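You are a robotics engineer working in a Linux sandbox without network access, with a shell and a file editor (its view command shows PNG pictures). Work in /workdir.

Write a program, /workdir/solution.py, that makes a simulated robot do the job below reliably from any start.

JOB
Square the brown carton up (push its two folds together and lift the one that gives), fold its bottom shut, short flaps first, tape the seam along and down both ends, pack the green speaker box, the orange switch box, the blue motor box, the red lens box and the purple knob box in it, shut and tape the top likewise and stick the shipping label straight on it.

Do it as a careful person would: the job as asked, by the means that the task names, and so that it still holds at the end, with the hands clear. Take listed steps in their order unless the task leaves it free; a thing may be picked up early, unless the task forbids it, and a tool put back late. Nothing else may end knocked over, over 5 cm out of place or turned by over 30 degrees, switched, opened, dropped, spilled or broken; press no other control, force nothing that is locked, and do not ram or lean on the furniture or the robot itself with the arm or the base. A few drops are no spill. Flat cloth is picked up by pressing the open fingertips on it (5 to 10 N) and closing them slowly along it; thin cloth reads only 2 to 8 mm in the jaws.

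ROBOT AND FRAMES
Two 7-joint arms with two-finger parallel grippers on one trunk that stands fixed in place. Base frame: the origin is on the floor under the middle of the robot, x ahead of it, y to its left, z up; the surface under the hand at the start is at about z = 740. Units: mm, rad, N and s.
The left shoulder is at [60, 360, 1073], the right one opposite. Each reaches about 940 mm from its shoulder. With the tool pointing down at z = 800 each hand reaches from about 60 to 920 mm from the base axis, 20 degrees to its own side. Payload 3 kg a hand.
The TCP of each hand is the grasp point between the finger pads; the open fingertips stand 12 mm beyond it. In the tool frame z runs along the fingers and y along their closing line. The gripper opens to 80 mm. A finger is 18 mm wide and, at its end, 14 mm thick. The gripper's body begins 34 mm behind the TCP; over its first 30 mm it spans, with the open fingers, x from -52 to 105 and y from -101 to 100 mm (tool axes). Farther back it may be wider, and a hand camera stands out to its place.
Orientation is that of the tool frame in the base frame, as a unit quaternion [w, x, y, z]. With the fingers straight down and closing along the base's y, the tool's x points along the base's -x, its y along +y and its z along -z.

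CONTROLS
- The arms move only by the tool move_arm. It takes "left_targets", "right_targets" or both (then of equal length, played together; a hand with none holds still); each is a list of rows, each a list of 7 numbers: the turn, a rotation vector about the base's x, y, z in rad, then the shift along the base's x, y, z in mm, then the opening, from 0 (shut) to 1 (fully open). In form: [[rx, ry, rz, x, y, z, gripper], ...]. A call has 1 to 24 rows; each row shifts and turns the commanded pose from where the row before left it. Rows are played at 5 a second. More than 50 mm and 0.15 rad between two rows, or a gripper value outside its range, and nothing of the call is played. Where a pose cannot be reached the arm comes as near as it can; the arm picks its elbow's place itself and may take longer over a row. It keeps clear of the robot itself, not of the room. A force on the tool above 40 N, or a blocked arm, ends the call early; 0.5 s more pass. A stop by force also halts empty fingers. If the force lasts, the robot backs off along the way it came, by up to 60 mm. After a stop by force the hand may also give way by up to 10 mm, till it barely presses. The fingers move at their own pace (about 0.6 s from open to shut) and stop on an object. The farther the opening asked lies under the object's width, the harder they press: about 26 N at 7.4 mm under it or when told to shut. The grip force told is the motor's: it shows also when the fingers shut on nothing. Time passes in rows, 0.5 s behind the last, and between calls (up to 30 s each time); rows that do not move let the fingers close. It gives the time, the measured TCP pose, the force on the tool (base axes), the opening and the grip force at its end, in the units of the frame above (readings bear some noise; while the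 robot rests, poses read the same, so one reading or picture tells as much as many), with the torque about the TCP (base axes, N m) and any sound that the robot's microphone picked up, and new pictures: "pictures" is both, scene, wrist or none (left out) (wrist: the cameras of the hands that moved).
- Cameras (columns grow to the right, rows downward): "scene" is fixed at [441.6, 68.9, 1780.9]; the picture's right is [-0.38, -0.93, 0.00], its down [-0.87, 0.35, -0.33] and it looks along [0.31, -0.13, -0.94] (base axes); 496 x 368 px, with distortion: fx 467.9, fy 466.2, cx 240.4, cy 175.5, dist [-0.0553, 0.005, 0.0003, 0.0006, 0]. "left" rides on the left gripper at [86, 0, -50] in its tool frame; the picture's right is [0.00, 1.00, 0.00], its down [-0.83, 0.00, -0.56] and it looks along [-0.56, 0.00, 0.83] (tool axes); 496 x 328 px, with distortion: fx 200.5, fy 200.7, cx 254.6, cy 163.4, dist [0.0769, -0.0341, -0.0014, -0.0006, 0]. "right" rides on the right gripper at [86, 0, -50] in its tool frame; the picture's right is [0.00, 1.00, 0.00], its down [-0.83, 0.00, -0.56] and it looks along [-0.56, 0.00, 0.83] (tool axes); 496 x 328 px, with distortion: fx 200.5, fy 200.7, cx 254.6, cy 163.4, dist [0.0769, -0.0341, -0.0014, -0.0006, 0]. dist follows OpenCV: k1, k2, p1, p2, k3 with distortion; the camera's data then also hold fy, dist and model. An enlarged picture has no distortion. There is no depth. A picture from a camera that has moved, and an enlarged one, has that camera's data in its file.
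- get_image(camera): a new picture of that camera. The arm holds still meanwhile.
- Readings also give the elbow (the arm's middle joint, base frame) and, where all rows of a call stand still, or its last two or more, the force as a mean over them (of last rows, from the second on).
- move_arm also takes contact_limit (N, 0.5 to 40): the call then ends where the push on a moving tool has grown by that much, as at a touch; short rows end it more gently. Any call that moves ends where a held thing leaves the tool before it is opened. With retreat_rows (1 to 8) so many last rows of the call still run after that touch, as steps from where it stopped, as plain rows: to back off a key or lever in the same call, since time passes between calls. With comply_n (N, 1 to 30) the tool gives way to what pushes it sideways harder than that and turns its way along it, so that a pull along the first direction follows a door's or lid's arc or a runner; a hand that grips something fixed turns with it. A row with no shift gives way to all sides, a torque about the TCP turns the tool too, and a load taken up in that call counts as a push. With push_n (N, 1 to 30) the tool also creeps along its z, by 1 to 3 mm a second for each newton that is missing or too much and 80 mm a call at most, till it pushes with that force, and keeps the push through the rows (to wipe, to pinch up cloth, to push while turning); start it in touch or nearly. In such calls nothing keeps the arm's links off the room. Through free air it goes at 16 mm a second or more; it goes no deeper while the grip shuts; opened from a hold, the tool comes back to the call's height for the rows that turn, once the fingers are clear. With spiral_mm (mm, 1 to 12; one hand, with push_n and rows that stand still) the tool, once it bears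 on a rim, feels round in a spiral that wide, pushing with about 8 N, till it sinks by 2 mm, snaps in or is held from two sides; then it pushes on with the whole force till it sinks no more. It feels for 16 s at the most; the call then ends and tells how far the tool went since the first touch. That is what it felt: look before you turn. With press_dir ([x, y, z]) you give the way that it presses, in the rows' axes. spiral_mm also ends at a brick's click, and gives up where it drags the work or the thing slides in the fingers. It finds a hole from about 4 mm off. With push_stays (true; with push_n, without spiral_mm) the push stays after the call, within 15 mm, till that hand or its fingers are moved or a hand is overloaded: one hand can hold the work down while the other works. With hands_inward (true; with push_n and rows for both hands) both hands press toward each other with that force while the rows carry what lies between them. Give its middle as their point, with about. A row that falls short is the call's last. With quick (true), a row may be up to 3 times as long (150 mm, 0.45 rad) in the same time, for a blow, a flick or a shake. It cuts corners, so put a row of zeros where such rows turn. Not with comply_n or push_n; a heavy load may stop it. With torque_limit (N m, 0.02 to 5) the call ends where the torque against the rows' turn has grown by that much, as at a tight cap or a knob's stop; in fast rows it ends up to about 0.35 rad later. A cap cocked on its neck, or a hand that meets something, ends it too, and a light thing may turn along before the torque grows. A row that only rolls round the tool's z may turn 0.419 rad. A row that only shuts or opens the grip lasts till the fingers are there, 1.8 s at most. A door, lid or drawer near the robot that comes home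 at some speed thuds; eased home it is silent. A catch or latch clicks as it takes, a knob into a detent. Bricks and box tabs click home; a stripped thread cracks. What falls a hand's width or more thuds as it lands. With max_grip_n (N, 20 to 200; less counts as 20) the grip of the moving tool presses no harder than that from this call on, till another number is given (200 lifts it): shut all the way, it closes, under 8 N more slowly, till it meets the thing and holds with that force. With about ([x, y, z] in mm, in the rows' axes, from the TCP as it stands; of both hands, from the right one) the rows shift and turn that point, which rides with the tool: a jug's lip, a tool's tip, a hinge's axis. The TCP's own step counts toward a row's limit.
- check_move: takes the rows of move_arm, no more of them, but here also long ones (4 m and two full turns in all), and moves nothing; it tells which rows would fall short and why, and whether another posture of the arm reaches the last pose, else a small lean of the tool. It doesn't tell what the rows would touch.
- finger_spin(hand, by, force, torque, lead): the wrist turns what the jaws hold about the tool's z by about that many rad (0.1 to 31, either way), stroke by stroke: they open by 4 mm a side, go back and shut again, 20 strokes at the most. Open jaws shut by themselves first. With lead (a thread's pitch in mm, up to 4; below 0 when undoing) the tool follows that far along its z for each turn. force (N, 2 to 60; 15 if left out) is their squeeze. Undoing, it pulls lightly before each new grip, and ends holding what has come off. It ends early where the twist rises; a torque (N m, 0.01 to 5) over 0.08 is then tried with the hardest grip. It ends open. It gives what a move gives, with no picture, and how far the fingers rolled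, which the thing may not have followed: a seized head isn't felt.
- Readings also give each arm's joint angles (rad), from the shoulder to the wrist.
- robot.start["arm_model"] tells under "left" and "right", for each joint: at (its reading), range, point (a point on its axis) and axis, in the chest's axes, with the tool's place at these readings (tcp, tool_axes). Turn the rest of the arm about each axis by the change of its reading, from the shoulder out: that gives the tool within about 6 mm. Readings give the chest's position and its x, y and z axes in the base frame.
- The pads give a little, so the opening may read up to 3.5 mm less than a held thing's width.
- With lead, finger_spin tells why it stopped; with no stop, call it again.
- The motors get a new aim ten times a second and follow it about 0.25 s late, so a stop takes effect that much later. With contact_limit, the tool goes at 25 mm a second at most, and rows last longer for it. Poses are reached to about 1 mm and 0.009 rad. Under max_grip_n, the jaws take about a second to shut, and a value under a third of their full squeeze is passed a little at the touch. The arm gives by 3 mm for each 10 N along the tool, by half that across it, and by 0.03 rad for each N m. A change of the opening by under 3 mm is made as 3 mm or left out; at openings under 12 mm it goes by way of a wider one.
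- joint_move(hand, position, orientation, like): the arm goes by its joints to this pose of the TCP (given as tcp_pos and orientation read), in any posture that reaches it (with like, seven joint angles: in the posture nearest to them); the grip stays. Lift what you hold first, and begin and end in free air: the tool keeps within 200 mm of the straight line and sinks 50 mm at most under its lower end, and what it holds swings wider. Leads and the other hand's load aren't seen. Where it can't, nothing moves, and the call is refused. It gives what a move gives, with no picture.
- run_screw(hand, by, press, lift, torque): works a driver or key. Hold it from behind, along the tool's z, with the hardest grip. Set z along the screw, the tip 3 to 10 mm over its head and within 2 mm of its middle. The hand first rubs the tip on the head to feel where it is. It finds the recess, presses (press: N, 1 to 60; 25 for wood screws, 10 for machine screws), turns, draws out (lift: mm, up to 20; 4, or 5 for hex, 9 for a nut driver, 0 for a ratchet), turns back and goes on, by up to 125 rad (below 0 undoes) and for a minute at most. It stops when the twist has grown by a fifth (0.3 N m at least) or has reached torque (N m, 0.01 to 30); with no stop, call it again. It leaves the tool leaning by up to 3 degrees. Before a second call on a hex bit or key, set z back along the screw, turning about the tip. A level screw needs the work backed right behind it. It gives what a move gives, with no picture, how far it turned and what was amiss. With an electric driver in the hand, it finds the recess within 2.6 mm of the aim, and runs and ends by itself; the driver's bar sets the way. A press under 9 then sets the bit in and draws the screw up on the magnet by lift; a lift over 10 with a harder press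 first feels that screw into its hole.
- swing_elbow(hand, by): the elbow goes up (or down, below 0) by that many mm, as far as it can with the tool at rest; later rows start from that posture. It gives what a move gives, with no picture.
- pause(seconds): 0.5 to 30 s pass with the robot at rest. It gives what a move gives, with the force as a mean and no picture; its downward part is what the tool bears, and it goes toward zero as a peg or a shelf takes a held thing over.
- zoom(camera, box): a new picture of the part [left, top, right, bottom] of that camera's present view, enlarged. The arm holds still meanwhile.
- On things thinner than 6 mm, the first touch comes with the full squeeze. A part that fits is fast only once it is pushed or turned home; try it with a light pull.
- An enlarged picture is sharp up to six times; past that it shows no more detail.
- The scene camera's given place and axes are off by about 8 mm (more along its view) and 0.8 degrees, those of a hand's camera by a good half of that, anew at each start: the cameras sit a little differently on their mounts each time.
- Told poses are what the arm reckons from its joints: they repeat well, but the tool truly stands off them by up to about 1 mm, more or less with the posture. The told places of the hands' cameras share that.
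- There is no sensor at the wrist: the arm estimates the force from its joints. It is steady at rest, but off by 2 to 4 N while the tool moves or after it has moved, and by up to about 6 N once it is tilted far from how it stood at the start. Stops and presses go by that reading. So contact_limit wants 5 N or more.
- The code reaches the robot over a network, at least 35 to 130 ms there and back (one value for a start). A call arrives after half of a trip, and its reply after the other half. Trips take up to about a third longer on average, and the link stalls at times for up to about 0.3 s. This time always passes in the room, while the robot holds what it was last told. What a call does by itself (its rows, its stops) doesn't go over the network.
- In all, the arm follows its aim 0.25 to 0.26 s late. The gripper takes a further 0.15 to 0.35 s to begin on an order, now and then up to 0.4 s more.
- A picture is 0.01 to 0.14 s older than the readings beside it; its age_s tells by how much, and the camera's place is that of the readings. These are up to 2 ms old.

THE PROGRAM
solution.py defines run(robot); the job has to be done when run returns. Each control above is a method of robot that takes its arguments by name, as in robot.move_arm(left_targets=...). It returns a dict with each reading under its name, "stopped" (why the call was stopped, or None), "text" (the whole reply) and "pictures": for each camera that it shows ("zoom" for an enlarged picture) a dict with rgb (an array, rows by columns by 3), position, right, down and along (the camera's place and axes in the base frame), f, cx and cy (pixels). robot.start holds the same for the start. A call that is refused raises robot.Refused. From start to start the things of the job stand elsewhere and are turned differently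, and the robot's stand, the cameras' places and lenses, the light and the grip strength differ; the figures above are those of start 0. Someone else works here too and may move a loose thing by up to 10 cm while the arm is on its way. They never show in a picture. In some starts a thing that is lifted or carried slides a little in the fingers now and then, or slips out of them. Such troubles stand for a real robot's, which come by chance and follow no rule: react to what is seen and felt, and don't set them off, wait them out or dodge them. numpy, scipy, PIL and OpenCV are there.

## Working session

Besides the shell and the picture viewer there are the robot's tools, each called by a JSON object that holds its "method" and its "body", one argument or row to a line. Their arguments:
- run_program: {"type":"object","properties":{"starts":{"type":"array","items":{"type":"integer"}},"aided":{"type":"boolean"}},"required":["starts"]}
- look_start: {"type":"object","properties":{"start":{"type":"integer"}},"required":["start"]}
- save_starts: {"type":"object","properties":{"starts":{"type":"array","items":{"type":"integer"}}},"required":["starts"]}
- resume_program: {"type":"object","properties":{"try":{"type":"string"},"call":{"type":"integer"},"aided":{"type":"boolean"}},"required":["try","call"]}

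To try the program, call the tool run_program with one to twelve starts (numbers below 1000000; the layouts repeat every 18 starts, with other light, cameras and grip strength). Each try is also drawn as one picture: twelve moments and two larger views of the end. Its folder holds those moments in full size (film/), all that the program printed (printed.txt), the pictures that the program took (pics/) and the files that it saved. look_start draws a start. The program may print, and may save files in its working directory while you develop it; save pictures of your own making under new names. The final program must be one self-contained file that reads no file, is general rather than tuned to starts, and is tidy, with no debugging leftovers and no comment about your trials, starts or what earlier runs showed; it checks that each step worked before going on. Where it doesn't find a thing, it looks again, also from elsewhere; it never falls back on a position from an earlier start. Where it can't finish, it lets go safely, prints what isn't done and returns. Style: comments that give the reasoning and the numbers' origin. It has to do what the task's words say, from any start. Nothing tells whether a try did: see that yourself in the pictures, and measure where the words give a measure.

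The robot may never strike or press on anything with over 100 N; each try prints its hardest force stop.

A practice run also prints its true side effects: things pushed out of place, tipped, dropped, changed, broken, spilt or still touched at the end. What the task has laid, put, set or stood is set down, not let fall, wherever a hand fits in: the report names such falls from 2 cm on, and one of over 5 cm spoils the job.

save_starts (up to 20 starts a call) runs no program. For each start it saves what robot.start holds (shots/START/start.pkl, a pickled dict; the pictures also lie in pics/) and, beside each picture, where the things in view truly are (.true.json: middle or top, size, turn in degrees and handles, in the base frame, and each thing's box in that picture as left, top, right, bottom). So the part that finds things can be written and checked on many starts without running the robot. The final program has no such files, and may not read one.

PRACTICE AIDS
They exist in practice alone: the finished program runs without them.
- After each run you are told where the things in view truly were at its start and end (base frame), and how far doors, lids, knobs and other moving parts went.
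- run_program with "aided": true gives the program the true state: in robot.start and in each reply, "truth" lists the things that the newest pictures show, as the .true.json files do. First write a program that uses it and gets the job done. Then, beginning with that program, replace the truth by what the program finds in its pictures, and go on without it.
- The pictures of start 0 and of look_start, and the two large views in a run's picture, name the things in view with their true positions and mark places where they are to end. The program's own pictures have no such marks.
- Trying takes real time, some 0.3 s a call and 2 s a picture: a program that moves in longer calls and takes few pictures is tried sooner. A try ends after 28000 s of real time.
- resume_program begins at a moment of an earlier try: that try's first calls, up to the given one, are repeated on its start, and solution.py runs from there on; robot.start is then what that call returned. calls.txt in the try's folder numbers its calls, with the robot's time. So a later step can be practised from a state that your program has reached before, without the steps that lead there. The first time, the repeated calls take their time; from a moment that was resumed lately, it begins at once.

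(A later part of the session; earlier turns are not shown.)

```bash
cd /workdir && cat src/c_carton.py
```

```text
# ---------------------------------------------------------------- the carton: its shape, and finding it

# The carton's measures. Its hinges lie on the inner faces; heights count from the walls' middle.
HALF_LONG, HALF_WIDE, BOARD = 110.0, 75.0, 3.5
SHORT_HINGE, LONG_HINGE, FLAP = 46.0, 50.5, 76.0
SHUT_END, OPEN_END = LONG_HINGE + BOARD, LONG_HINGE + FLAP
# The seam points 115 degrees to the left during the work: with the seam square to the robot,
# the right wrist would pass through its straight posture as it tapes.
SEAM = 115.0
STANDING, SHUT = (0, 0, 0, 0), (90, 90, 90, 90)   # flap angles: left, right, far, near


class Carton:
    """The standing carton's own frame: along the seam to the left, across it to the far side, and up."""

    def __init__(self, centre, seam, foot, flaps=SHUT):
        self.centre, self.seam, self.foot, self.flaps = level(centre), seam, foot, flaps
        self.along, self.far = heading(seam), heading(seam - 90)

    def at(self, along, far, up):
        """foot is how far the lower end stands out from the walls' middle."""
        return self.centre + self.along * along + self.far * far + EZ * (TABLE + self.foot + up)

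    def short_flap(self, hand):
        """Hinge and outward direction of the upper short flap on that hand's side."""
        return self.at(HALF_LONG * SIDE[hand], 0, SHORT_HINGE), self.along * SIDE[hand]

    def long_flap(self, hand):
        """The same for the long flap that the hand works: the far one is the left hand's."""
        return self.at(0, HALF_WIDE * SIDE[hand], LONG_HINGE), self.far * SIDE[hand]

    def parts(self):
        body = vec(*[self.at(*corner) for corner in block((-HALF_LONG - BOARD, HALF_LONG + BOARD),
                                                          (-HALF_WIDE - BOARD, HALF_WIDE + BOARD), (-self.foot, LONG_HINGE))])
        hinges = [self.short_flap(hand) + (HALF_WIDE,) for hand in HANDS] + [self.long_flap(hand) + (HALF_LONG,) for hand in HANDS]
        return [body] + [vec(*[on_flap(hinge, out, angle, radius, off) + np.cross(EZ, out) * side
                               for radius, off, side in block((0, FLAP), (0, BOARD), (3 - half, half - 3))])
                         for (hinge, out, half), angle in zip(hinges, self.flaps)]


def on_flap(hinge, out, angle, radius, off):
    """A point that far from the hinge and off the inner face of a flap. Angle 0 stands, 90 is shut."""
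    return hinge + (EZ * cosd(angle) - out * sind(angle)) * radius + (out * cosd(angle) + EZ * sind(angle)) * off


def find_card(views, shape, guess):
    """Fit a shape of the carton (x, y, turn, ...) to the brown in the views, also if it was moved."""
    def on_table(point):
        return 450 < point[0] < 1000 and abs(point[1]) < 450

    guesses, masks, middle = [guess], [], np.vstack(shape(guess)).mean(axis=0)
    for view in views:
        large = [blob for blob in blobs(coloured(view, "brown"), 1500) if on_table(middle_of(view, blob, middle[2]))]
        masks.append(filled(view, large))
        if large:
            shift = middle_of(view, max(large, key=cv2.contourArea), middle[2]) - middle
            guesses += [np.r_[guess[:3] + vec(*shift[:2], twist), guess[3:]] for twist in (0, 25, -25)]
    found, share = best_fit(views, masks, shape, guesses, 0.7)
    return (found, share) if share and on_table(found) else (guess, 0.0)


def flat_shape(numbers):
    """The flat carton about the middle of the long wall that lies on the table; its x points to the right."""
    return posed([block((-107, 107), (-OPEN_END, OPEN_END), (TABLE, TABLE + 4)),
                  block((-107, 257), (5 - OPEN_END, OPEN_END - 5), (TABLE + 4, TABLE + 7)),
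                  block((43, 257), (-OPEN_END, OPEN_END), (TABLE + 9, TABLE + 12.5))], *numbers)


def lying_shape(far_end):
    """The carton on a long wall, an open end toward the robot; the last number is its lean to the left."""
    def shape(numbers):
        tube = block((-OPEN_END + 2, far_end), (-HALF_LONG - BOARD, HALF_LONG + BOARD), (-HALF_WIDE - BOARD, HALF_WIDE + BOARD))
        tube = tube @ vec(EX, EY, EY * sind(numbers[3]) + EZ * cosd(numbers[3]))
        return posed([tube + EZ * (TABLE - tube[:, 2].min())], *numbers[:3])
    return shape


def standing_shape(foot):
    """The standing carton: x, y, the seam's bearing and the angles of the four upper flaps."""
    return lambda numbers: Carton(numbers, numbers[2], foot, np.clip(numbers[3:], -110, 95)).parts()


# ---------------------------------------------------------------- the carton: handling it

FLAT_PLACE = vec(665, 55, -90)   # x, y and turn at which both arms have room to square the carton up


def slide_flat(arms, flat):
    """Press on the flat carton's walls with both hands and slide it to its place."""
    def pose(hand, part, up):
        x, y, yaw = flat + (FLAT_PLACE - flat) * part
        point = vec(x, y, TABLE + 2 * BOARD + up) + heading(yaw) * (75 - 145 * SIDE[hand])
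        return placed(point, upright(heading(yaw - 90), -14), vec(5, 0, 12), 0)

    arms.move(**both(pose, (0, 140), (0, 15)))
    arms.move(**both(pose, (0, -3)), step=6); say(arms, 'pressed')
    arms.move(**both(pose, *[(part, -3) for part in np.linspace(0, 1, 18)]), step=15); say(arms, 'slid')
    arms.move(**both(pose, (1, 15), (1, 140)))


def square_up(arms, flat):
    """Push the two folds together, lift the right one and bend the walls on past square."""
    right = heading(flat[2])
    ahead = np.cross(EZ, right)
    down = upright(-ahead)

    def at(u, up):
        return level(flat, TABLE + up) + right * u

    def stopper(inward, up=1.8, swing=0, lean=2):
        # The corner of the shut left fingertips, on the left fold.
        axes = turn(ahead, -lean) @ turn(EZ, -swing) @ down
        return placed(at(inward - HALF_LONG, up) + ahead * 9, axes, vec(-9, -14, 12), 0)

    def lifter(angle, shift=0, less=0, squeeze=0):
        # The edge of the shut right fingertips, on the arc of the fold that rises.
        fold = (2 * HALF_WIDE - less) * vec(cosd(angle), sind(angle))
        fold -= unit(fold + (2 * HALF_LONG, 0)) * squeeze
        return placed(at(HALF_LONG + shift + fold[0], 4.5 + fold[1]), turn(ahead, 10) @ down, vec(0, 14, 12), 0)

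    def press(*stops):
        # Each hand is aimed squeeze mm into the card: 2 N for each.
        arms.move(left=[stopper(squeeze, swing=swing, lean=2 * (swing == 0)) for _, squeeze, swing in stops],
                  right=[lifter(angle, squeeze=squeeze) for angle, squeeze, _ in stops])

    arms.move(left=[stopper(-20, 100), stopper(-8, 7), stopper(-2)],
              right=[(lifter(2, 30)[0] + EZ * 90, lifter(2)[1], 0), lifter(4, 8), lifter(2, 2)])
    press((2, 7, 0), (2, 7, 0))
    press(*[(angle, 9, 0) for angle in (3, 4, 6, 8, 11, 14, 17, 20, 24)]); say(arms, 'sq24', peeked(arms))
    press((24, 3.5, 0), (24, 3.5, 0))
    # The left hand's body would meet the rising wall: it turns its narrow side to it, later leans away.
    press(*[(24, 3.5, swing) for swing in np.linspace(7.5, 90, 12)])
    press(*[(angle, 3, 90) for angle in range(28, 49, 4)]); say(arms, 'sq48', peeked(arms))

    def raised(hand, angle, more=0):
        shift = np.interp(angle, (48, 52, 72), (0, 50, 140))
        if hand == "right":
            return lifter(angle, shift, np.interp(angle, (48, 70), (3, 1)) + more)
        lean = max(0, angle - 49)
        up = max(2.3 + 20 * sind(lean), 106 * sind(lean) - 61 * cosd(lean) + 5)   # the camera clears the table
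        inward = shift + 220 - np.sqrt(220 ** 2 - up ** 2) + np.interp(angle, (48, 90), (2.5, -1.5))
        return stopper(inward, up, 90, lean)

    arms.move(**both(raised, *[(angle,) for angle in (49, 50, 51, *range(52, 85, 4))]), step=15); say(arms, 'sq84', peeked(arms))
    arms.move(**both(raised, (88, 2), (92, 2), (95, 2), (95, 4), (95, 4)), step=15); say(arms, 'sq95', peeked(arms))
    point = arms.aim["left"][0]
    arms.one("left", *[(point - right * away + EZ * up, None)
                       for away, up in ((4, -2), (8, -3), (8, -3), (15, 5), (60, 70), (120, 220))])
    # The creases spring back by about 48 degrees, so the walls go on to 135.
    arms.one("right", *[raised("right", angle, 3) for angle in np.linspace(98, 135, 12)]); say(arms, 'sq135', peeked(arms))
    arms.rest(20)
    arms.one("right", *[raised("right", angle, 1 if angle > 100 else -1) for angle in np.linspace(132, 75, 18)])
    arms.shift("right", right * 30 + EZ * 150)


def pinch_card(arms):
    arms.set_grip("left", 0); say(arms, 'pinched', arms.width('left'))
    if not 1.5 < arms.width("left") < 2 * BOARD:
        raise Trouble("the fingers missed the flap")


def stand_up(arms, lying, foot, spot):
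    """Pinch the upper flap of the lying carton, swing it upright and set it on the spot."""
    middle, yaw = level(lying), lying[2]
    pinch = vec(-(OPEN_END - 13), HALF_WIDE * sind(lying[3]), HALF_WIDE + BOARD / 2)

    def pose(angle, lift, grip, back=0):
        frame = turn(EZ, yaw + (SEAM - 90 - yaw) * angle / 90) @ turn(EY, angle)
        height = foot * sind(angle) + (HALF_WIDE + BOARD) * cosd(angle) + lift
        centre = middle + (spot - middle) * angle / 90 + EZ * (TABLE + height)
        return centre + frame @ (pinch - EX * back), tool(frame[:, 0], frame[:, 1]), grip

    point, axes, _ = pose(0, 0, 0.5, 50)
    arms.one("left", (point + EZ * 130, turn(axes[:, 0], 45) @ axes, 0.5), (point, axes), pose(0, 0, 0.5))
    pinch_card(arms)
    arms.one("left", pose(0, 10, 0), *[pose(angle, 20, 0) for angle in range(6, 91, 6)])
    arms.one("left", pose(90, 0, 0), step=5); say(arms, 'stood', arms.width('left'))
    arms.set_grip("left", 0.3)
    arms.one("left", pose(90, 90, 0.3))


def carry_by_flap(arms, carton, spot):
    """Take the open carton by its upright far flap and set it on the spot."""
    def pose(part, lift, grip):
        moved = Carton(carton.centre + (spot - carton.centre) * part, carton.seam + (SEAM - carton.seam) * part, carton.foot)
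        return moved.at(0, HALF_WIDE + BOARD / 2, OPEN_END - 13 + lift), upright(moved.along), grip

    arms.one("left", pose(0, 100, 0.6), pose(0, 0, 0.6))
    pinch_card(arms)
    arms.one("left", pose(0, 10, 0), pose(1, 10, 0), pose(1, 0, 0), step=10, swing=0.06)
    arms.set_grip("left", 0.3)
    arms.one("left", pose(1, 90, 0.3))


def turn_carton(arms, carton, first, last, spot):
    """Take the shut carton between the open fingertips of both hands, turn it and bring it to the spot.
    first and last are the bearings of the line between the hands."""
    half = HALF_LONG if abs(wrap(first - carton.seam, 180)) < 45 else HALF_WIDE

    def pose(hand, part, gap, height):
        out = heading(first + (last - first) * part) * SIDE[hand]
        point = carton.at(0, 0, SHUT_END + height) + (spot - carton.centre) * part + out * (half + BOARD + gap)
        return placed(point, upright(out, -6), vec(-9, 0, 8), 0.9)

    arms.move(**both(pose, (0, 30, 60), (0, 30, -20)))
    arms.move(**both(pose, (0, -2, -20)), step=8)
    arms.move(**both(pose, *[(part, -2, -20) for part in np.linspace(0, 1, int(abs(last - first) / 6) + 3)]), step=15)
    arms.move(**both(pose, (1, 10, -20)), step=6)
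    arms.move(**both(pose, (1, 30, 60)))
    return Carton(spot, carton.seam + last - first, carton.foot)


def tip_over(arms, carton):
    """Lay the carton, which stands on its top flaps with the seam across, on its far side."""
    def pose(hand, angle, gap, back=0):
        out, ahead = carton.along * SIDE[hand], turn(carton.along, angle) @ carton.far
        height = OPEN_END * cosd(angle) + (HALF_WIDE + BOARD) * sind(angle) + 14 * min(1, 5 * sind(2 * angle))
        middle = carton.centre + carton.far * angle / 3 + EZ * (TABLE + height)
        point = middle + out * (HALF_LONG + BOARD + gap) - ahead * (HALF_WIDE - 18 + back)
        return placed(point, tool(ahead * cosd(6) - out * sind(6), out), vec(-9, 0, 8), 0.75)

    def above(hand, pitch, far, up):
        axes = tool(turn(carton.along, pitch) @ carton.far, carton.along * SIDE[hand])
        return carton.at(175 * SIDE[hand], far, up), axes, 0.75

    arms.move(**both(above, (90, -50, 135), (45, -70, 95), (0, -80, 35)))
    arms.move(**both(pose, (0, 30)))
    arms.move(**both(pose, (0, -3)), step=8)
    arms.move(**both(pose, *[(angle, -3) for angle in (3, 6, *range(12, 85, 6), 87, 90)])); say(arms, 'tipped')
    arms.move(**both(pose, (90, 10)), step=6)
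    arms.move(**both(pose, (90, 30, 100)))


def spread_flaps(arms, carton):
    """Bend the top flaps out, opposite ones together so that the light carton stays."""
    def pose(hand, pair, angle, up=0, inside=False):
        hinge, out = carton.long_flap(hand) if pair else carton.short_flap(hand)
        pitch = np.interp(angle, (-90, 0), (10, -10) if hand == "left" else (-15, -20)) * pair
        # The fingers go in clear of the flap's tip, which may lean inward; at the long flaps the hands have little room.
        lean = np.clip(carton.flaps[2 * pair + HANDS.index(hand)] - 3, 0, 10 if pair else 25)
        gap = inside * ((6 if pair else 10) + FLAP * sind(lean))
        return placed(on_flap(hinge, out, angle, 56, -6) + EZ * up - out * gap, upright(out, pitch), vec(5, 0, 8), 0)

    for pair, most in ((0, -108), (1, -95)):
        arms.move(**both(pose, (pair, 0, 60, True), (pair, 0, 0, True), *[(pair, angle) for angle in np.linspace(0, most, 12)]))
        arms.rest(4)
        arms.move(**both(pose, *[(pair, angle) for angle in np.linspace(most, -35, 8)], (pair, -35, 70)))


def rising(angle):
    """The way (angle, up, away) of a fingertip that raises a flap from its angle to upright."""
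    first = min(angle - 6, -12)
    return [(first, 90, 16), (first, 0, 16), *[(angle,) for angle in np.arange(first, -3, 10)]]


def fold_short_flaps(arms, carton, deepest):
    """Fold both short flaps in past shut and let the creases set. The inner finger of each open hand does it."""
    def pose(hand, angle, up=0, away=0):
        hinge, out = carton.short_flap(hand)
        if angle < 0:
            point = on_flap(hinge, out, angle, FLAP, 0) + out * 2 - EZ * 17
        else:
            point = on_flap(hinge, out, angle, max(44, 58 - angle / 2), 2) - EZ * 14 * min(0, cosd(angle))
        return placed(point + EZ * up + out * away, upright(carton.far * SIDE[hand], 10), vec(0, 54, 12), 1.0)

    arms.move(**both(pose, *rising(min(carton.flaps[:2])), *[(angle,) for angle in np.linspace(0, deepest, 12)]))
    arms.rest(12); say(arms, 'shorts', peeked(arms))
    arms.move(**both(pose, (110,), (90,), (70,), (50,), (50, 70)))


def fold_long_flaps(arms, carton, empty):
    """Fold the long flaps over the short ones."""
    def hold_shorts(up):
        return placed(carton.at(0, -42, SHORT_HINGE + up), upright(-carton.far, -4), vec(0, 0, 12), 1.0)

    def pose(hand, angle, up=0, away=0):
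        hinge, out = carton.long_flap(hand)
        if angle < 0:
            point = on_flap(hinge, out, angle, FLAP, 0) + out * 6 - EZ * 15
        else:
            point = on_flap(hinge, out, angle, max(52, 60 - angle / 3), 6)
        pitch = np.interp(angle, (-70, 0, 64), (8, -5, -35) if hand == "left" else (0, -5, -35))
        aside = 65 if hand == "left" and not empty else 35
        return placed(point + EZ * up + out * away + carton.along * aside, upright(out, pitch), vec(-5, 0, 8), 0)

    far, near = rising(carton.flaps[2]), rising(carton.flaps[3])
    if empty:
        arms.move(**both(pose, *rising(min(carton.flaps[2:]))))
        lead = np.interp(range(0, 73, 9), (0, 36, 72), (0, 36, 80))
    else:
        arms.move(left=[pose("left", *far[0])], right=[hold_shorts(95)])
        arms.one("right", hold_shorts(45), hold_shorts(-2), step=12); say(arms, 'hold', peeked(arms))
        arms.one("left", *[pose("left", *stop) for stop in far[1:]], *[pose("left", angle) for angle in range(0, 65, 8)])
        arms.one("right", hold_shorts(95), *[pose("right", *stop) for stop in near]); say(arms, 'near', peeked(arms))
        lead = np.interp(range(0, 73, 9), (54, 72), (64, 80))
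    arms.move(left=[pose("left", angle) for angle in lead], right=[pose("right", angle) for angle in range(0, 73, 9)])
    arms.move(left=[pose("left", 84)], right=[pose("right", 86)], step=3)
    arms.rest(10); say(arms, 'longs', peeked(arms))
    arms.move(**both(pose, (70,), (50,), (30,), (30, 60, 20)))


def on_seam(carton, up):
    """The left fingertips on both long flaps at the seam's left end, with the hand out of the gun's way."""
    axes = tool(-carton.along * cosd(40) - EZ * sind(40), EZ)
    return placed(carton.at(85, 0, SHUT_END + up), axes, vec(-9, 0, 10), 0.75)


def hold_seam(arms, carton):
    arms.home("left")
    arms.one("left", on_seam(carton, 160), on_seam(carton, 60))
    arms.one("left", on_seam(carton, -3), step=8); say(arms, 'held', peeked(arms))


def release_seam(arms, carton):
    arms.one("left", on_seam(carton, 20), step=6)
    arms.one("left", on_seam(carton, 150))
```

```bash
cd /workdir && cat src/d_tape.py
```

```text
# ---------------------------------------------------------------- the tape gun

# The gun lies on its side plate. In its own frame x runs from the handle's middle to the head,
# y toward the roll's side and z away from the plate.
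GUN_GRASP, GUN_BUTT, GUN_ROLL, GUN_ROLLER = vec(45, 0, 0), vec(-42, 0, 0), vec(130, 25, 0), vec(234, -35, 0)
ROLL_RADIUS, ROLLER_RADIUS = 55.0, 12.5
GUN_LEVEL = TABLE + 29
# The hand leans 26 degrees toward the gun's head: so its body rests on the handle and the gun cannot pivot.
GUN_HOLD = upright(EX, 26)


def disc(centre, radius, heights):
    return vec(*[centre + heading(angle) * radius + EZ * z for angle in range(0, 360, 20) for z in heights])


HANDLE, HUB, ROLL = block((-58, 69), (-8.5, 8.5), (-16, 16)), disc(GUN_ROLL, 34, (24,)), disc(GUN_ROLL, ROLL_RADIUS, (-24, 24))


def gun_frame(yaw, dip=0, roll=0):
    """The gun's axes: turned to a bearing, its head dipped, and rolled so that its roll goes down."""
    return turn(EZ, yaw) @ turn(EY, dip) @ turn(EX, -roll)


def gun_shape(numbers):
    """The red parts of the lying gun: its handle, and the hub of its roll."""
    return posed([HANDLE + EZ * GUN_LEVEL, HUB + EZ * GUN_LEVEL], *numbers)


def find_gun(view):
    red = blobs(coloured(view, "red"), 60)
    middles = [middle_of(view, blob, GUN_LEVEL + 15) for blob in red]
    guesses = [(*handle[:2], bearing_of(hub - handle) - bearing_of(GUN_ROLL))
               for handle, hub in itertools.permutations(middles, 2) if 90 < np.linalg.norm(hub - handle) < 170]
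    return best_fit([view], [filled(view, red)], gun_shape, guesses)


def carrying(point, *angles):
    return point, gun_frame(*angles) @ GUN_HOLD


def gun_grasp(gun, up=0, twist=0):
    return carrying(level(gun, GUN_LEVEL + up) + heading(gun[2]) * GUN_GRASP[0], gun[2] + twist)


def within_reach(gun):
    """The wrist cannot turn the camera nearer than 16 degrees to straight away from the shoulder.
    Where the gun points further right, the closing jaws swing it by what is missing."""
    grasp = gun_grasp(gun)[0]
    yaw = max(gun[2], bearing_of(grasp - SHOULDER["right"]) + 16)
    return np.r_[(grasp - heading(yaw) * GUN_GRASP[0])[:2], yaw]


def turn_elbow_in(arms):
    """Only in this posture does the right wrist's range span both the gun's place and the seam."""
    arms.home("right")
    arms.one("right", carrying(vec(680, -400, 1050), 100))
    arms.posture("right", *carrying(vec(680, -400, 1050), 60), (1.3, 0.8, -1.45, 2.0, 1.1, 1.3, 0.95))


def take_gun(arms, eyes, gun):
    """Look at the gun once more from above it and grasp it. Gives its place as it lies in the jaws."""
    turn_elbow_in(arms)
    arms.one("right", gun_grasp(within_reach(gun), 220, 12) + (1.0,))
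    gun, share = find_gun(eyes.view("right")); say(arms, 'gun', gun, share, gun_truth(), J(arms, 'right'))
    if share < 0.6:
        raise Trouble("the tape gun is not where it was")
    gun = within_reach(gun)
    arms.one("right", gun_grasp(gun, 120, 8) + (0.6,), gun_grasp(gun, 35))
    if not arms.one("right", gun_grasp(gun), step=5, contact_limit=20, may_stop=True) \
            and arms.position("right")[2] > GUN_LEVEL + 4:
        raise Trouble("the fingers came down on the tape gun")
    arms.set_grip("right", 0); say(arms, 'gun gripped', arms.width('right'), J(arms, 'right'))
    if not 17 < arms.width("right") < 28:
        raise Trouble("the fingers missed the tape gun's handle")
    arms.shift("right", EZ * 35, step=10)
    return gun


def carry_gun(arms, *way):
    arms.one("right", *way, step=30, swing=0.1)


def low_way(gun, carton):
    """The grasp point and yaw of the gun on its way from its place to the carton, which it travels low:
    back from beside the label's feeder, then round to the carton's right end."""
    place, (x, y, _) = level(gun) + heading(gun[2]) * GUN_GRASP[0], carton.centre
    return [(place, gun[2]), (vec(x - 35, place[1], 0), 20), (vec(x + 20, y - 425, 0), 60), (vec(x + 40, y - 375, 0), 100)]


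def carried_low(gun, carton):
    return [carrying(level(point, GUN_LEVEL + 35), yaw) for point, yaw in low_way(gun, carton)]


def roll_way(carton):
    """There, over free table, it is rolled on edge; it rises just enough for the roll and the hand."""
    return [carrying(carton.centre + (10, -380, 850), 108, 10, 45), carrying(carton.centre + (25, -365, 900), SEAM, 30, 90)]


def lay_gun_down(arms, gun, carton):
    carry_gun(arms, *carried_low(gun, carton)[::-1])
    arms.one("right", gun_grasp(gun, 1), step=5, contact_limit=15, may_stop=True)
    arms.set_grip("right", 0.6)
    arms.one("right", gun_grasp(gun, 60), gun_grasp(gun, 220, 15))


def lay_strip(arms, eyes, gun, carton):
    """Bring the gun to the carton, tape the right end and the seam to beyond its middle, and come away."""
    def roller(point, dip):
        frame = gun_frame(carton.seam, dip, 90)
        return point - frame @ (GUN_ROLLER - GUN_GRASP), frame @ GUN_HOLD

    def wall(depth, gap):
        return roller(carton.at(-(HALF_LONG + BOARD + ROLLER_RADIUS + gap), 0, SHUT_END - depth + gap * 0.4), 37)

    def seam(along, gap):
        return roller(carton.at(along, 0, SHUT_END + ROLLER_RADIUS + gap), 70)

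    def check_grip():
        # The hand's camera sees the hub from 60 mm away: a slide of 3 mm changes a tenth of it.
        now = coloured(eyes.view("right"), "red"); say(arms, 'in hand %.2f' % (np.sum(now & grasped) / np.sum(now | grasped)), piv(arms))
        if np.sum(now & grasped) < 0.8 * np.sum(now | grasped):
            raise Trouble("the tape gun has slid in the fingers")

    def press(pose, where, first, normal):
        # Edge in until the tape is heard to come off the roll, or the card pushes back firmly.
        arms.one("right", pose(where, first + 4), step=8)
        free = arms.force("right") @ normal
        for gap in np.arange(first, -17, -1.5):
            arms.sounds = ""
            arms.one("right", pose(where, gap), step=3)
            if "rip" in arms.sounds or arms.force("right") @ normal - free > 10:
                break
        say(arms, 'press %d %.1f' % (where, gap), free)
        return gap

    grasped = coloured(eyes.view("right"), "red")
    carry_gun(arms, *carried_low(gun, carton), *roll_way(carton))
    way_back = roll_way(carton)[::-1]
    try:
        check_grip()
        carry_gun(arms, wall(48, 20))
        gap = 2
        for depth in (48, 30, 10):
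            gap = press(wall, depth, gap + 3, -carton.along)
            arms.one("right", wall(depth, gap + 10), step=5)
        check_grip()
        arms.one("right", wall(-15, gap + 10), step=10)
        way_back = [seam(-150, 100), wall(-40, 50)] + way_back
        arms.one("right", seam(-104, 7), step=10, swing=0.06)
        gap = press(seam, -104, 2, EZ)
        for along in range(-84, 17, 20):
            arms.one("right", seam(along, gap - 2), step=7); say(arms, along)
        arms.one("right", seam(along, 100), step=20); say(arms, 'lifted', piv(arms))
    finally:
        if arms.holds("right", 15):
            arms.shift("right", EZ * 15)
            carry_gun(arms, *way_back)


# ---------------------------------------------------------------- a tape gun that has fallen

# The ways in which the gun can rest: the height of its handle's middle, its dip and its roll.
# On its plate, plate up, on roll and butt, on roll and roller, on butt and roller.
GUN_RESTS = (GUN_LEVEL, 0, 0), (GUN_LEVEL, 0, 180), (TABLE + 32, -20, 90), (TABLE + 168, 48, 90), (TABLE + 27, -8, -90)


def find_fallen_gun(views):
    """The middle of the gun's handle and its yaw, dip and roll, from its red handle and its roll."""
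    reds = [filled(view, blobs(coloured(view, "red"), 60)) for view in views]
    masks = [filled(view, blobs(red | coloured(view, "brown"), 60)) for view, red in zip(views, reds)]

    def shape(numbers):
        return [part @ gun_frame(*numbers[3:]).T + numbers[:3] for part in (HANDLE, ROLL)]

    def cover(numbers):
        # How much of the handle is red and of the roll brown. The plate may hide the roll: it counts less.
        handle, roll = shape(numbers)
        return np.mean([0.7 * share_of(red, view, handle) + 0.3 * share_of(mask, view, roll)
                        for view, red, mask in zip(views, reds, masks)])

    guesses = []
    for view, red in zip(views, reds):
        for blob, (z, dip, roll) in itertools.product(blobs(red), GUN_RESTS):
            (x, y), sides, yaw = cv2.minAreaRect(view.on_level(blob[:, 0], z)[:, :2].astype(np.float32))
            if 450 < x < 1050 and -900 < y < 50 and 60 < max(sides) < 200:
                guesses += [vec(x, y, z, yaw + 90 * (sides[1] > sides[0]) + back, dip, roll) for back in (0, 180)]
    fits = [fit(views, masks, shape, guess) for guess in sorted(guesses, key=cover)[-6:]]
    return best_of([(numbers, share * cover(numbers)) for numbers, share in fits if TABLE < numbers[2] < TABLE + 250])


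def over_gun(arms, point, camera):
    """Bring the open right hand, fingers down, over a point, with the camera toward a bearing from 90 to 380."""
    arms.home("right")
    first, last = arms.aim["right"][0], vec(min(point[0], 800), point[1], 970)
    arms.one("right", *[(first + (last - first) * part, upright(heading(180 + (camera - 180) * part)), 1.0) for part in (0.5, 1)])


def close_on_gun(arms, point, axes, grip, least, most):
    arms.one("right", (point - axes[:, 2] * 70, axes, grip), (point - axes[:, 2] * 40, axes))
    arms.one("right", (point, axes), step=5, contact_limit=12)
    arms.set_grip("right", 0); say(arms, 'fallen gun gripped', arms.width('right'))
    if not least < arms.width("right") < most:
        raise Trouble("the fingers missed the fallen tape gun")


def retake_gun(arms, fallen, carton):
    """Take the gun that stands with its handle up just as it is held for taping, and carry it back from the carton."""
    point, axes = carrying(fallen[:3] + gun_frame(*fallen[3:]) @ GUN_GRASP, *fallen[3:])
    turn_elbow_in(arms)
    arms.one("right", (level(point - axes[:, 2] * 80, 1070), axes, 0.6))
    close_on_gun(arms, point, axes, 0.6, 17, 28)
    arms.shift("right", EZ * 25, step=10)
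    carry_gun(arms, *roll_way(carton)[::-1])


def topple_gun(arms, fallen, place):
    """Take the gun that stands on edge by the top of its roll, carry it to a free place,
    lean it far over toward its plate and let it sink onto that."""
    yaw, dip, _ = fallen[3:]
    frame = gun_frame(*fallen[3:])
    centre, axle = fallen[:3] + frame @ GUN_ROLL, frame[:, 2]
    edge = unit(np.cross(axle, EZ))
    camera = 170 + (bearing_of(edge) - 170) % 180
    # The gun that stands on its roll leaves room for the hand and its camera only between handle and roller.
    slant = dip - np.clip(dip, -25 if cosd(camera - yaw) < 0 else 10, 15) if frame[2, 1] < 0 else 0
    slanting = turn(heading(yaw + 90), slant)
    axes = slanting @ tool(np.cross(axle, edge), heading(camera))
    grasp = centre - axes[:, 2] * 35 - axle * 2
    over_gun(arms, grasp - axes[:, 2] * 120, camera)
    close_on_gun(arms, grasp, axes, 1.0, 42, 62)
    twist = np.clip(wrap(35 - yaw), 180 - camera, 370 - camera)

    def pose(part, lean, up):
        # Leaning by 48 degrees, the hand's body is still 20 mm over the table and the roll's middle 57 mm.
        new = turn(EZ, twist * part) @ turn(edge, lean - np.degrees(np.arcsin(axle[2]))) @ slanting.T
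        return level(centre + (place - centre) * part, TABLE + 57 + up) + new @ (grasp - centre), new @ axes

    arms.shift("right", EZ * 25, step=10)
    carry_gun(arms, *[pose(part, 0, 35) for part in (0, 0.25, 0.5, 0.75, 1)], pose(1, 48, 25))
    arms.one("right", pose(1, 48, 1), step=5, contact_limit=10, may_stop=True)
    arms.set_grip("right", 1.0)
    arms.shift("right", arms.aim["right"][1][:, 2] * -70, step=8)


def slide_gun(arms, fallen, way, label):
    """Pinch the top of the lying gun's handle and slide it along a way of (grasp point, yaw),
    as far as the wrist turns. So high a pinch keeps the hand's body above the label."""
    frame = gun_frame(*fallen[3:])
    yaw = (fallen[3] + 60) % 360 - 60
    butt_side = 180 * (yaw < 195)

    def clear_of_label(along):
        return min(np.linalg.norm(level(fallen[:3] + frame[:, 0] * along - label)), 110)

    along = max((40, 15, -10, -35), key=clear_of_label)
    point = fallen[:3] + frame[:, 0] * along + EZ * 17
    over_gun(arms, point, yaw + butt_side)
    close_on_gun(arms, point, upright(heading(yaw + butt_side)), 0.6, 14, 38)
    # The gun first comes back from the feeder and the carton, and then turns.
    way = [(point, aim) for point, aim in way if aim < yaw + 25 and aim + butt_side > 95] or way[-1:]
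    way.insert(0, (way[0][0], yaw))
    arms.one("right", *[(level(point, GUN_LEVEL + 17) + heading(aim) * (along - GUN_GRASP[0]), upright(heading(aim + butt_side)))
                        for point, aim in way], step=12, swing=0.06)
    arms.set_grip("right", 0.6)


def turn_gun(arms, fallen, place):
    """Lift the gun that lies plate up by its butt, so that it swings down between the fingers,
    and lay it down on its plate with its head at a place."""
    yaw, last_yaw, length = fallen[3], 20, GUN_ROLLER[0] + ROLLER_RADIUS - GUN_BUTT[0]
    butt = level(fallen[:3] + heading(yaw) * GUN_BUTT[0], GUN_LEVEL - 4)
    head = butt + heading(yaw) * length

    def pose(part, angle, lean=0, up=0):
        # The hand goes on an arc about the head; the angle is the gun's from plumb.
        ahead = heading(yaw + (last_yaw - yaw) * part)
        point = level(head + (place - head) * part, TABLE + 29 * sind(angle) + length * cosd(angle) + up) - ahead * length * sind(angle)
        return point, turn(np.cross(ahead, EZ), lean) @ upright(heading(yaw + (last_yaw + 180 - yaw) * part))

    over_gun(arms, butt, yaw)
    close_on_gun(arms, butt, upright(heading(yaw)), 0.6, 14, 30)
    carry_gun(arms, *[pose(0, angle) for angle in range(80, 29, -10)], *[pose(part, 20, 0, 45) for part in (0, 0.25, 0.5, 0.75, 1)]); say(arms, 'hangs', hang(arms))
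    # Leaning the hand tips the gun past plumb, against the friction of the pads.
    carry_gun(arms, pose(1, 20, 50, 45)); say(arms, 'leans', hang(arms))
    carry_gun(arms, *[pose(1, angle, np.interp(angle, (45, 80), (50, 0))) for angle in range(20, 91, 5)]); say(arms, 'laid', hang(arms))
    arms.set_grip("right", 0.6)


def bare_spots(views, carton):
    """How many spots of the seam's right half and of the right end show tape in none of the views.
    Tape is a deeper orange than the card on both sides of it, unless the lamps glare on it."""
    def contrast(view, along, up):
        red, _, blue = np.moveaxis(cv2.blur(view.rgb.astype(np.float32), (3, 3)), 2, 0)
        tape, card = (np.median(sample((red - blue) / (red + blue + 1), view.project(vec(*[carton.at(along, far, up) for far in fars]))))
                      for fars in ((-12, -8, 8, 12), (-55, -45, 45, 55)))
        return tape - card

    on_top = [max(contrast(view, along, SHUT_END) for view in views) for along in range(-100, 11, 10)]
    on_end = [max(contrast(view, -HALF_LONG - BOARD, SHUT_END - depth) for view in views if view.hand == "right") for depth in (12, 26, 40)]
    note_contrast(vec(*on_top, *on_end))
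    return sum(found < 0.06 for found in on_top + on_end)
```

```bash
cd /workdir && cat src/e_boxes.py src/f_label.py
```

```text
# ---------------------------------------------------------------- the boxes

BOXES = {"green": "speaker", "orange": "switch", "blue": "motor", "red": "lens", "purple": "knob"}
BOX_SIZE = 75.0, 50.0, 34.0
BOX_TOP, BOX_PITCH = TABLE + BOX_SIZE[2], 23
# For each box in turn: the grasp point along the seam and its height as it is let go, and the hand's roll.
PLACES = ((50, 787, 27), (-56, 791, -27), (0, 776, 0), (52, 819, 18), (-52, 820, -18))


def box_shape(numbers, size=BOX_SIZE):
    length, width, height = size
    return posed([block((-length / 2, length / 2), (-width / 2, width / 2), (TABLE, TABLE + height))], *numbers)


def find_box(view, colour, size=BOX_SIZE):
    """x, y and turn of the box of that colour on the table, and the share of its outline that fits."""
    best = None, 0.0
    for blob in blobs(cv2.dilate(coloured(view, colour).astype(np.uint8), np.ones((5, 5))), 150):
        middle = middle_of(view, blob, TABLE + size[2] * 0.55)
        if 450 < middle[0] < 1050 and -350 < middle[1] < 650:
            # The hull closes over the white print.
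            hull = cv2.convexHull(cv2.findNonZero(filled(view, [blob]) & coloured(view, colour)))
            found, share = best_fit([view], [filled(view, [hull])], lambda numbers: box_shape(numbers, size),
                                    [(*middle[:2], yaw) for yaw in (0, 60, 120)], 0.9)
            if share:
                best = best_of([best, (found, share * in_sight(view, box_shape(found, size)[0]))])
    return best


def find_box_any_way_up(view, colour):
    """The same, with the box's length, width and height after its turn. Lying flat wins a near tie."""
    fits = [(size, *find_box(view, colour, size)) for size in (BOX_SIZE, (75.0, 34.0, 50.0), (50.0, 34.0, 75.0))]
    return best_of([(np.r_[found, size], share - 0.1 * (size != BOX_SIZE)) for size, found, share in fits if share])


def still_there(view, colour, box):
    """Whether the box's colour lies inside the outline that it should have, give or take 6 mm."""
    corners = box_shape(box)[0]
    exact, wider = (silhouette(view, corners + np.sign(corners - corners.mean(axis=0)) * grow) > 0 for grow in (0, 6))
    mask = coloured(view, colour) & view.known
    mask &= filled(view, [blob for blob in blobs(mask) if np.any(filled(view, [blob]) & exact)]) > 0
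    return np.sum(mask & exact) > 0.1 * np.sum(exact) and np.sum(mask & ~wider) < 0.03 * np.sum(exact)


def is_packed(view, colour, carton):
    """Whether the colour shows inside the carton's walls."""
    inside = vec(*[carton.at(*corner) for corner in block((-HALF_LONG, HALF_LONG), (-HALF_WIDE, HALF_WIDE), (0, SHORT_HINGE))])
    return bool(blobs(silhouette(view, inside) & coloured(view, colour), 120))


def camera_side(place, line):
    """Of the two ways along a line, the one to which the left wrist can turn its camera at that place."""
    middle = bearing_of(level(place) - SHOULDER["left"]) + 55
    return heading(middle + wrap(line - middle, 180))


def box_grasp(box, up=0):
    return level(box, BOX_TOP - 4 + up), upright(camera_side(box, box[2]), BOX_PITCH)


def likely_grasps(box):
    """A box that is slid or set down turns by a few degrees, which may swap the camera's side."""
    return [box_grasp(box + (0, 0, twist)) for twist in (-4, 4)]


def box_reach(box):
    return max(np.linalg.norm(wrist_from_shoulder("left", *grasp)) for grasp in likely_grasps(box))


def under_flaps(box, carton, spare):
    """Whether the hand that takes the box would meet one of the carton's spread flaps."""
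    body = np.vstack([block((-20, 20), np.linspace(-101, 101, 9), (-36, -110)), block((-52, 111), (0,), (-50,))])
    body = np.vstack([point + body @ axes.T for point, axes in likely_grasps(box)]) - carton.centre
    along, far = abs(body @ carton.along) - HALF_LONG, abs(body @ carton.far) - HALF_WIDE
    return np.any((np.minimum(along, far) < spare) & (np.maximum(along, far) < FLAP + spare))


def in_the_way(box, carton):
    """Whether the box lies where the carton is worked on, or could not be taken once that stands open."""
    return box[1] < 225 or box_reach(box) > 770 or under_flaps(box, carton, 12)


def overlap(one, size, other, other_size):
    """Whether two oblongs (x, y, turn) of these sizes share any ground."""
    return cv2.rotatedRectangleIntersection((one[:2].tolist(), size, one[2]), (other[:2].tolist(), other_size, other[2]))[0] > 0


def crowds(box, other):
    """Whether two boxes lie within 10 mm of each other, or one lies where the open jaws go for the other."""
    body, jaws = (85, 60), (44, 112)
    return any(overlap(box, one, other, two) for one, two in ((body, body), (jaws, body), (body, jaws)))


def way_to_room(box, others, carton):
    """The shortest slide, often none, after which the box is within reach and the jaws fit round it."""
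    def cost(way):
        moved, length = box + way, np.linalg.norm(way)
        bad = [2 * (box_reach(moved) > (755 if length else 775)), carton is not None and under_flaps(moved, carton, 12 if length else 0),
               any(overlap(moved, (30, 110 if length else 100), other, BOX_SIZE[:2]) for other in others)]
        # The table is known to reach as far as the box lay, and to x = 610 and y = 378; the board begins at x = 850.
        off_table = moved[0] < min(box[0], 610) or moved[1] > max(box[1], 378) or moved[0] > max(box[0], 815)
        bumps = sum(any(overlap(box + way * part, BOX_SIZE[:2], other, BOX_SIZE[:2]) for part in (0.33, 0.67, 1)) for other in others)
        # Fingertips that are pushed away from the shoulder judder and dig in.
        outward = way @ unit(level(level(box) - SHOULDER["left"])) > 0.15 * length
        return length + 80 * bumps + 400 * sum(bad) + 2000 * (off_table or outward)

    return min([vec(0, 0, 0)] + [heading(angle) * length for angle in range(0, 360, 15) for length in range(20, 261, 15)], key=cost)


def parking_moves(boxes, carton):
    """The shortest list of (colour, new place) found by trial that leaves no box in the way.
    Each trial packs the boxes toward another corner of the table's near left part."""
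    farthest = max(378, *(box[1] for box in boxes.values()))
    places = [place for place in block(range(625, 816, 10), np.arange(farthest, 220, -10), (SEAM - 90,))
              if not in_the_way(place, carton)]
    chance, plans = np.random.default_rng(0), []
    for trial in range(120):
        corner = heading(chance.uniform(0, 180))
        places.sort(key=lambda place: -place @ corner)
        lying, moves = dict(boxes), []
        left_over = {colour for colour in boxes if in_the_way(boxes[colour], carton)}
        for colour in [*chance.permutation(list(boxes)), *chance.permutation(list(boxes))]:
            if colour in left_over or left_over and chance.random() < trial / 200:
                place = next((place for place in places
                              if not any(crowds(place, lying[other]) for other in lying if other != colour)), None)
                if place is not None:
                    lying[colour] = place
                    moves.append((str(colour), place))
                    left_over.discard(colour)
        if not left_over:
            plans.append(moves)
    if not plans:
        raise Trouble("there is no room to put the boxes aside")
    return min(plans, key=len)


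def over_box(arms, box):
    axes = upright(heading(bearing_of(level(box) - SHOULDER["left"]) + 25), BOX_PITCH)
    arms.posture("left", within_span("left", level(box, BOX_TOP + 180), axes), axes, (0.1, 0.4, 0.1, 1.6, -0.2, 1.4, -2.2))


def drag(arms, axes, first, press, *way):
    """Feel for a box's top with the edge of the fingertips, press mm deeper, and go on by the way's offsets."""
    def pose(up):
        return placed(first + EZ * up, axes, vec(-9, 0, 12), 0.15)

    arms.one("left", (within_span("left", *pose(120)[:2]), axes, 0.15), pose(20), pose(6))
    if not arms.one("left", pose(-7), step=2.5, contact_limit=8, may_stop=True):
        arms.shift("left", EZ * -press, step=2.5); say(arms, 'dragging')
        arms.one("left", *[(arms.aim["left"][0] + offset, axes) for offset in way], step=5, contact_limit=22, may_stop=True); say(arms, 'dragged')
    arms.rise("left", 950)


def slide_box(arms, box, way):
    """Press on the box's top with some 12 N and slide it. The hand leans out as far as the reach asks.
    The table grips so well that a box tips forward unless it is pressed behind its middle."""
    arm = level(level(box) - unit(way) * 14 - SHOULDER["left"])
    reach = min(np.linalg.norm(arm), 902)
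    if reach > 850:
        way = unit(way) * min(np.linalg.norm(way), 100)   # so far out, the wrist bends for no longer a slide
    axes = upright(unit(arm), np.interp(reach, (650, 800, 870, 900), (10, 33, 41, 48)))
    drag(arms, axes, level(SHOULDER["left"] + unit(arm) * reach, BOX_TOP), 6, way)


def lay_box_flat(arms, box, height):
    """Press on the top of a box that stands on a narrow side, 7 mm from its edge, and draw it over that edge."""
    out = camera_side(box, box[2] + 90)
    edge, arm = level(box, TABLE) - out * BOX_SIZE[2] / 2, out * 7 + EZ * height
    drag(arms, upright(out, BOX_PITCH), edge + arm, 2.5, *[turn(np.cross(out, EZ), angle) @ arm - arm for angle in range(5, 56, 5)])


def grasp_box(arms, eyes, colour, box):
    arms.one("left", box_grasp(box, 130) + (0.85,), box_grasp(box, 45))
    if not still_there(eyes.view("left"), colour, box):
        raise Trouble("the %s box has moved" % colour)
    arms.one("left", box_grasp(box, 22))
    arms.one("left", box_grasp(box), step=10, contact_limit=10)
    arms.set_grip("left", 0)
    if abs(arms.width("left") - BOX_SIZE[1]) > 6:
        raise Trouble("the fingers missed the %s box" % colour)


def set_box_down(arms, place):
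    arms.one("left", (level(arms.aim["left"][0], max(arms.aim["left"][0][2], BOX_TOP + 55)), None))
    arms.one("left", box_grasp(place, arms.aim["left"][0][2] - BOX_TOP), box_grasp(place, 45))
    arms.one("left", box_grasp(place, 1), step=5, contact_limit=10, may_stop=True)
    arms.set_grip("left", 0.85)
    arms.one("left", box_grasp(place, 170))


def in_carton(carton, place, height=None):
    along, lowest, roll = place
    point = level(carton.at(along, 13 if roll else 17, 0), height or lowest)
    return point, turn(carton.far, roll) @ upright(carton.far, BOX_PITCH)


def put_in(arms, carton, place):
    """Lower the box into the carton until it is at its place or rests on something, and let go."""
    arms.one("left", in_carton(carton, place, 950), in_carton(carton, place, 885))
    arms.one("left", in_carton(carton, place), step=8, contact_limit=12, may_stop=True); say(arms, 'down', arms.position('left'), arms.width('left'))
    if arms.holds("left", 40) and arms.position("left")[2] > place[1] + 22:
        raise Trouble("something in the carton is in the box's way")
    arms.set_grip("left", 0.74)
    arms.rise("left", 960)


def widen_gap(arms, carton):
    axes = upright(carton.far, BOX_PITCH)
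    point = level(carton.at(0, 17, 0), 782)
    arms.one("left", (point + EZ * 140, axes, 0), (point, axes))
    for grip in (0.3, 0.6, 0.9):
        arms.set_grip("left", grip)
    say(arms, 'widened', arms.width('left'))
    arms.set_grip("left", 0.6)
    arms.shift("left", EZ * 170)


# ---------------------------------------------------------------- the label

LABEL_LENGTH, LABEL_WIDTH, LABEL_THICKNESS, LABEL_LEVEL = 114.0, 76.0, 0.2, TABLE + 75


def label_shape(numbers, z=LABEL_LEVEL):
    return posed([block((-LABEL_LENGTH / 2, LABEL_LENGTH / 2), (-LABEL_WIDTH / 2, LABEL_WIDTH / 2), (z,))], *numbers)


def find_label(view, z=LABEL_LEVEL):
    """The pale oblong of the label's size at that height: x, y and the bearing of its length."""
    paleness, best = cv2.GaussianBlur(view.rgb.min(axis=2), (3, 3), 0.7), (None, 0.0)
    for threshold in range(70, 230, 15):
        for blob in blobs((paleness > threshold) & view.known, 250):
            hull = cv2.convexHull(blob)
            (x, y), sides, yaw = cv2.minAreaRect(view.on_level(hull[:, 0], z)[:, :2].astype(np.float32))
            if abs(max(sides) - LABEL_LENGTH) < 10 and abs(min(sides) - LABEL_WIDTH) < 8 and x < 1100 and -700 < y < 150:
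                guess = vec(x, y, wrap(yaw + 90 * (sides[1] > sides[0]), 180))
                found, share = fit([view], [filled(view, [hull])], lambda numbers: label_shape(numbers, z), guess, (1,))
                # Of the thresholds that fit, the one that gives the truest size.
                share -= (abs(max(sides) - LABEL_LENGTH) + abs(min(sides) - LABEL_WIDTH)) / 100
                best = best_of([best, (found, share)])
    return best


LABEL_PANEL, LABEL_PINCH = LABEL_LENGTH / 3, 17.0
LABEL_FAR, LABEL_PRESSES = -36.5, (48, 24, 0, -24, -48)


def label_axes(ahead, pitch):
    return tool(ahead * cosd(pitch) - EZ * sind(pitch), np.cross(ahead, EZ))


def take_label(arms, label):
    """Pinch the label's end, which overhangs the feeder. The hand's body keeps the fingers from lying
    flatter than 36 degrees, so the lower pad first bends that end up until it lies flat on the pad.
    It goes on the end's own arc: pushed along, the label would buckle and wedge between the jaws."""
    ahead = heading(label[2])
    axes = label_axes(ahead, 36)
    bend = level(label, LABEL_LEVEL) - ahead * (LABEL_LENGTH / 2 - LABEL_PANEL)

    def pose(angle, grip, back=0, up=0):
        end = bend + (EZ * sind(angle) - ahead * cosd(angle)) * LABEL_PANEL
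        return placed(end - ahead * back + EZ * up, axes, vec(0, 40 * grip, 12 - LABEL_PINCH), grip)

    arms.home("right")
    arms.posture("right", *pose(0, 0.5, 70, 120)[:2], (-0.65, 1.05, 0.85, 1.6, -2.25, 0.55, 0.1))
    arms.one("right", pose(-5, 0.5, 35))
    arms.one("right", *[pose(angle, 0.5) for angle in (-5, 0, 9, 18, 27, 34)], step=5); say(arms, 'label bent', lab(arms, 'right'))
    arms.one("right", *[pose(34, grip) for grip in (0.4, 0.3, 0.2, 0.1, 0) for _ in range(3)]); say(arms, 'label pinched', arms.width('right'), lab(arms, 'right'))
    arms.one("right", pose(34, 0, 3, 10), pose(34, 0, 10, 40), pose(34, 0, 30, 90), step=8)
    arms.one("right", pose(34, 0, 60, 180)); say(arms, 'label lifted', arms.width('right'), lab(arms, 'right'))


def press_label(arms, carton, alongs, lean=10, grip=0.4):
    """Press the edge of the left fingertips on the label with about 8 N, at one place after another."""
    def pose(along, up):
        return placed(carton.at(along, LABEL_FAR, SHUT_END + up), upright(carton.along, -lean), vec(9, 0, 12), grip)

    if arms.aim["left"][0][2] > pose(0, 60)[0][2]:
        arms.one("left", pose(70, 120), pose(alongs[0], 15))
    for along in alongs:
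        arms.one("left", pose(along, 10), pose(along, -6), step=5); say(arms, 'label pressed', lab(arms), arms.width('left'))
        if along != alongs[-1]:
            arms.one("left", pose(along, 10))


def stick_label(arms, carton):
    def holder(up, back=0, grip=0):
        pitch = np.interp(up, (16, 72), (50, 36))
        reach = np.sqrt(np.interp(up, (16, 72), (91, 96)) ** 2 - min(up, 72) ** 2)
        point = carton.at(LABEL_LENGTH / 2 - reach - back, LABEL_FAR, SHUT_END + 2 + up)
        return placed(point, label_axes(carton.along, pitch), vec(0, 0, 12), grip)

    halfway = vec(700, -280, 1020), label_axes(heading(20), 75)
    arms.one("right", halfway, step=30, swing=0.1)
    arms.posture("right", *halfway, (-0.65, 0.4, 0.85, 1.95, -0.35, 0.75, -1.6))
    arms.one("right", holder(170), holder(85), step=30, swing=0.1); say(arms, 'label over', lab(arms, 'left'))
    arms.one("right", *map(holder, range(72, 15, -8)), step=5); say(arms, 'label down', lab(arms, 'left'))
    # The left hand leans far out of the right one's way. Further along, its camera would meet the carton.
    press_label(arms, carton, (38, 18), 45, 0)
    arms.set_grip("right", arms.width("right") / 80 + 0.1); say(arms, 'label let go', lab(arms))
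    point = arms.aim["right"][0]
    arms.one("right", (point - carton.along * 12 + EZ * 4, None), (point - carton.along * 35 + EZ * 4, None), step=4); say(arms, 'label left', lab(arms))
    arms.shift("right", EZ * 80 - carton.along * 110)
    arms.shift("left", EZ * 20)
    press_label(arms, carton, LABEL_PRESSES)
```

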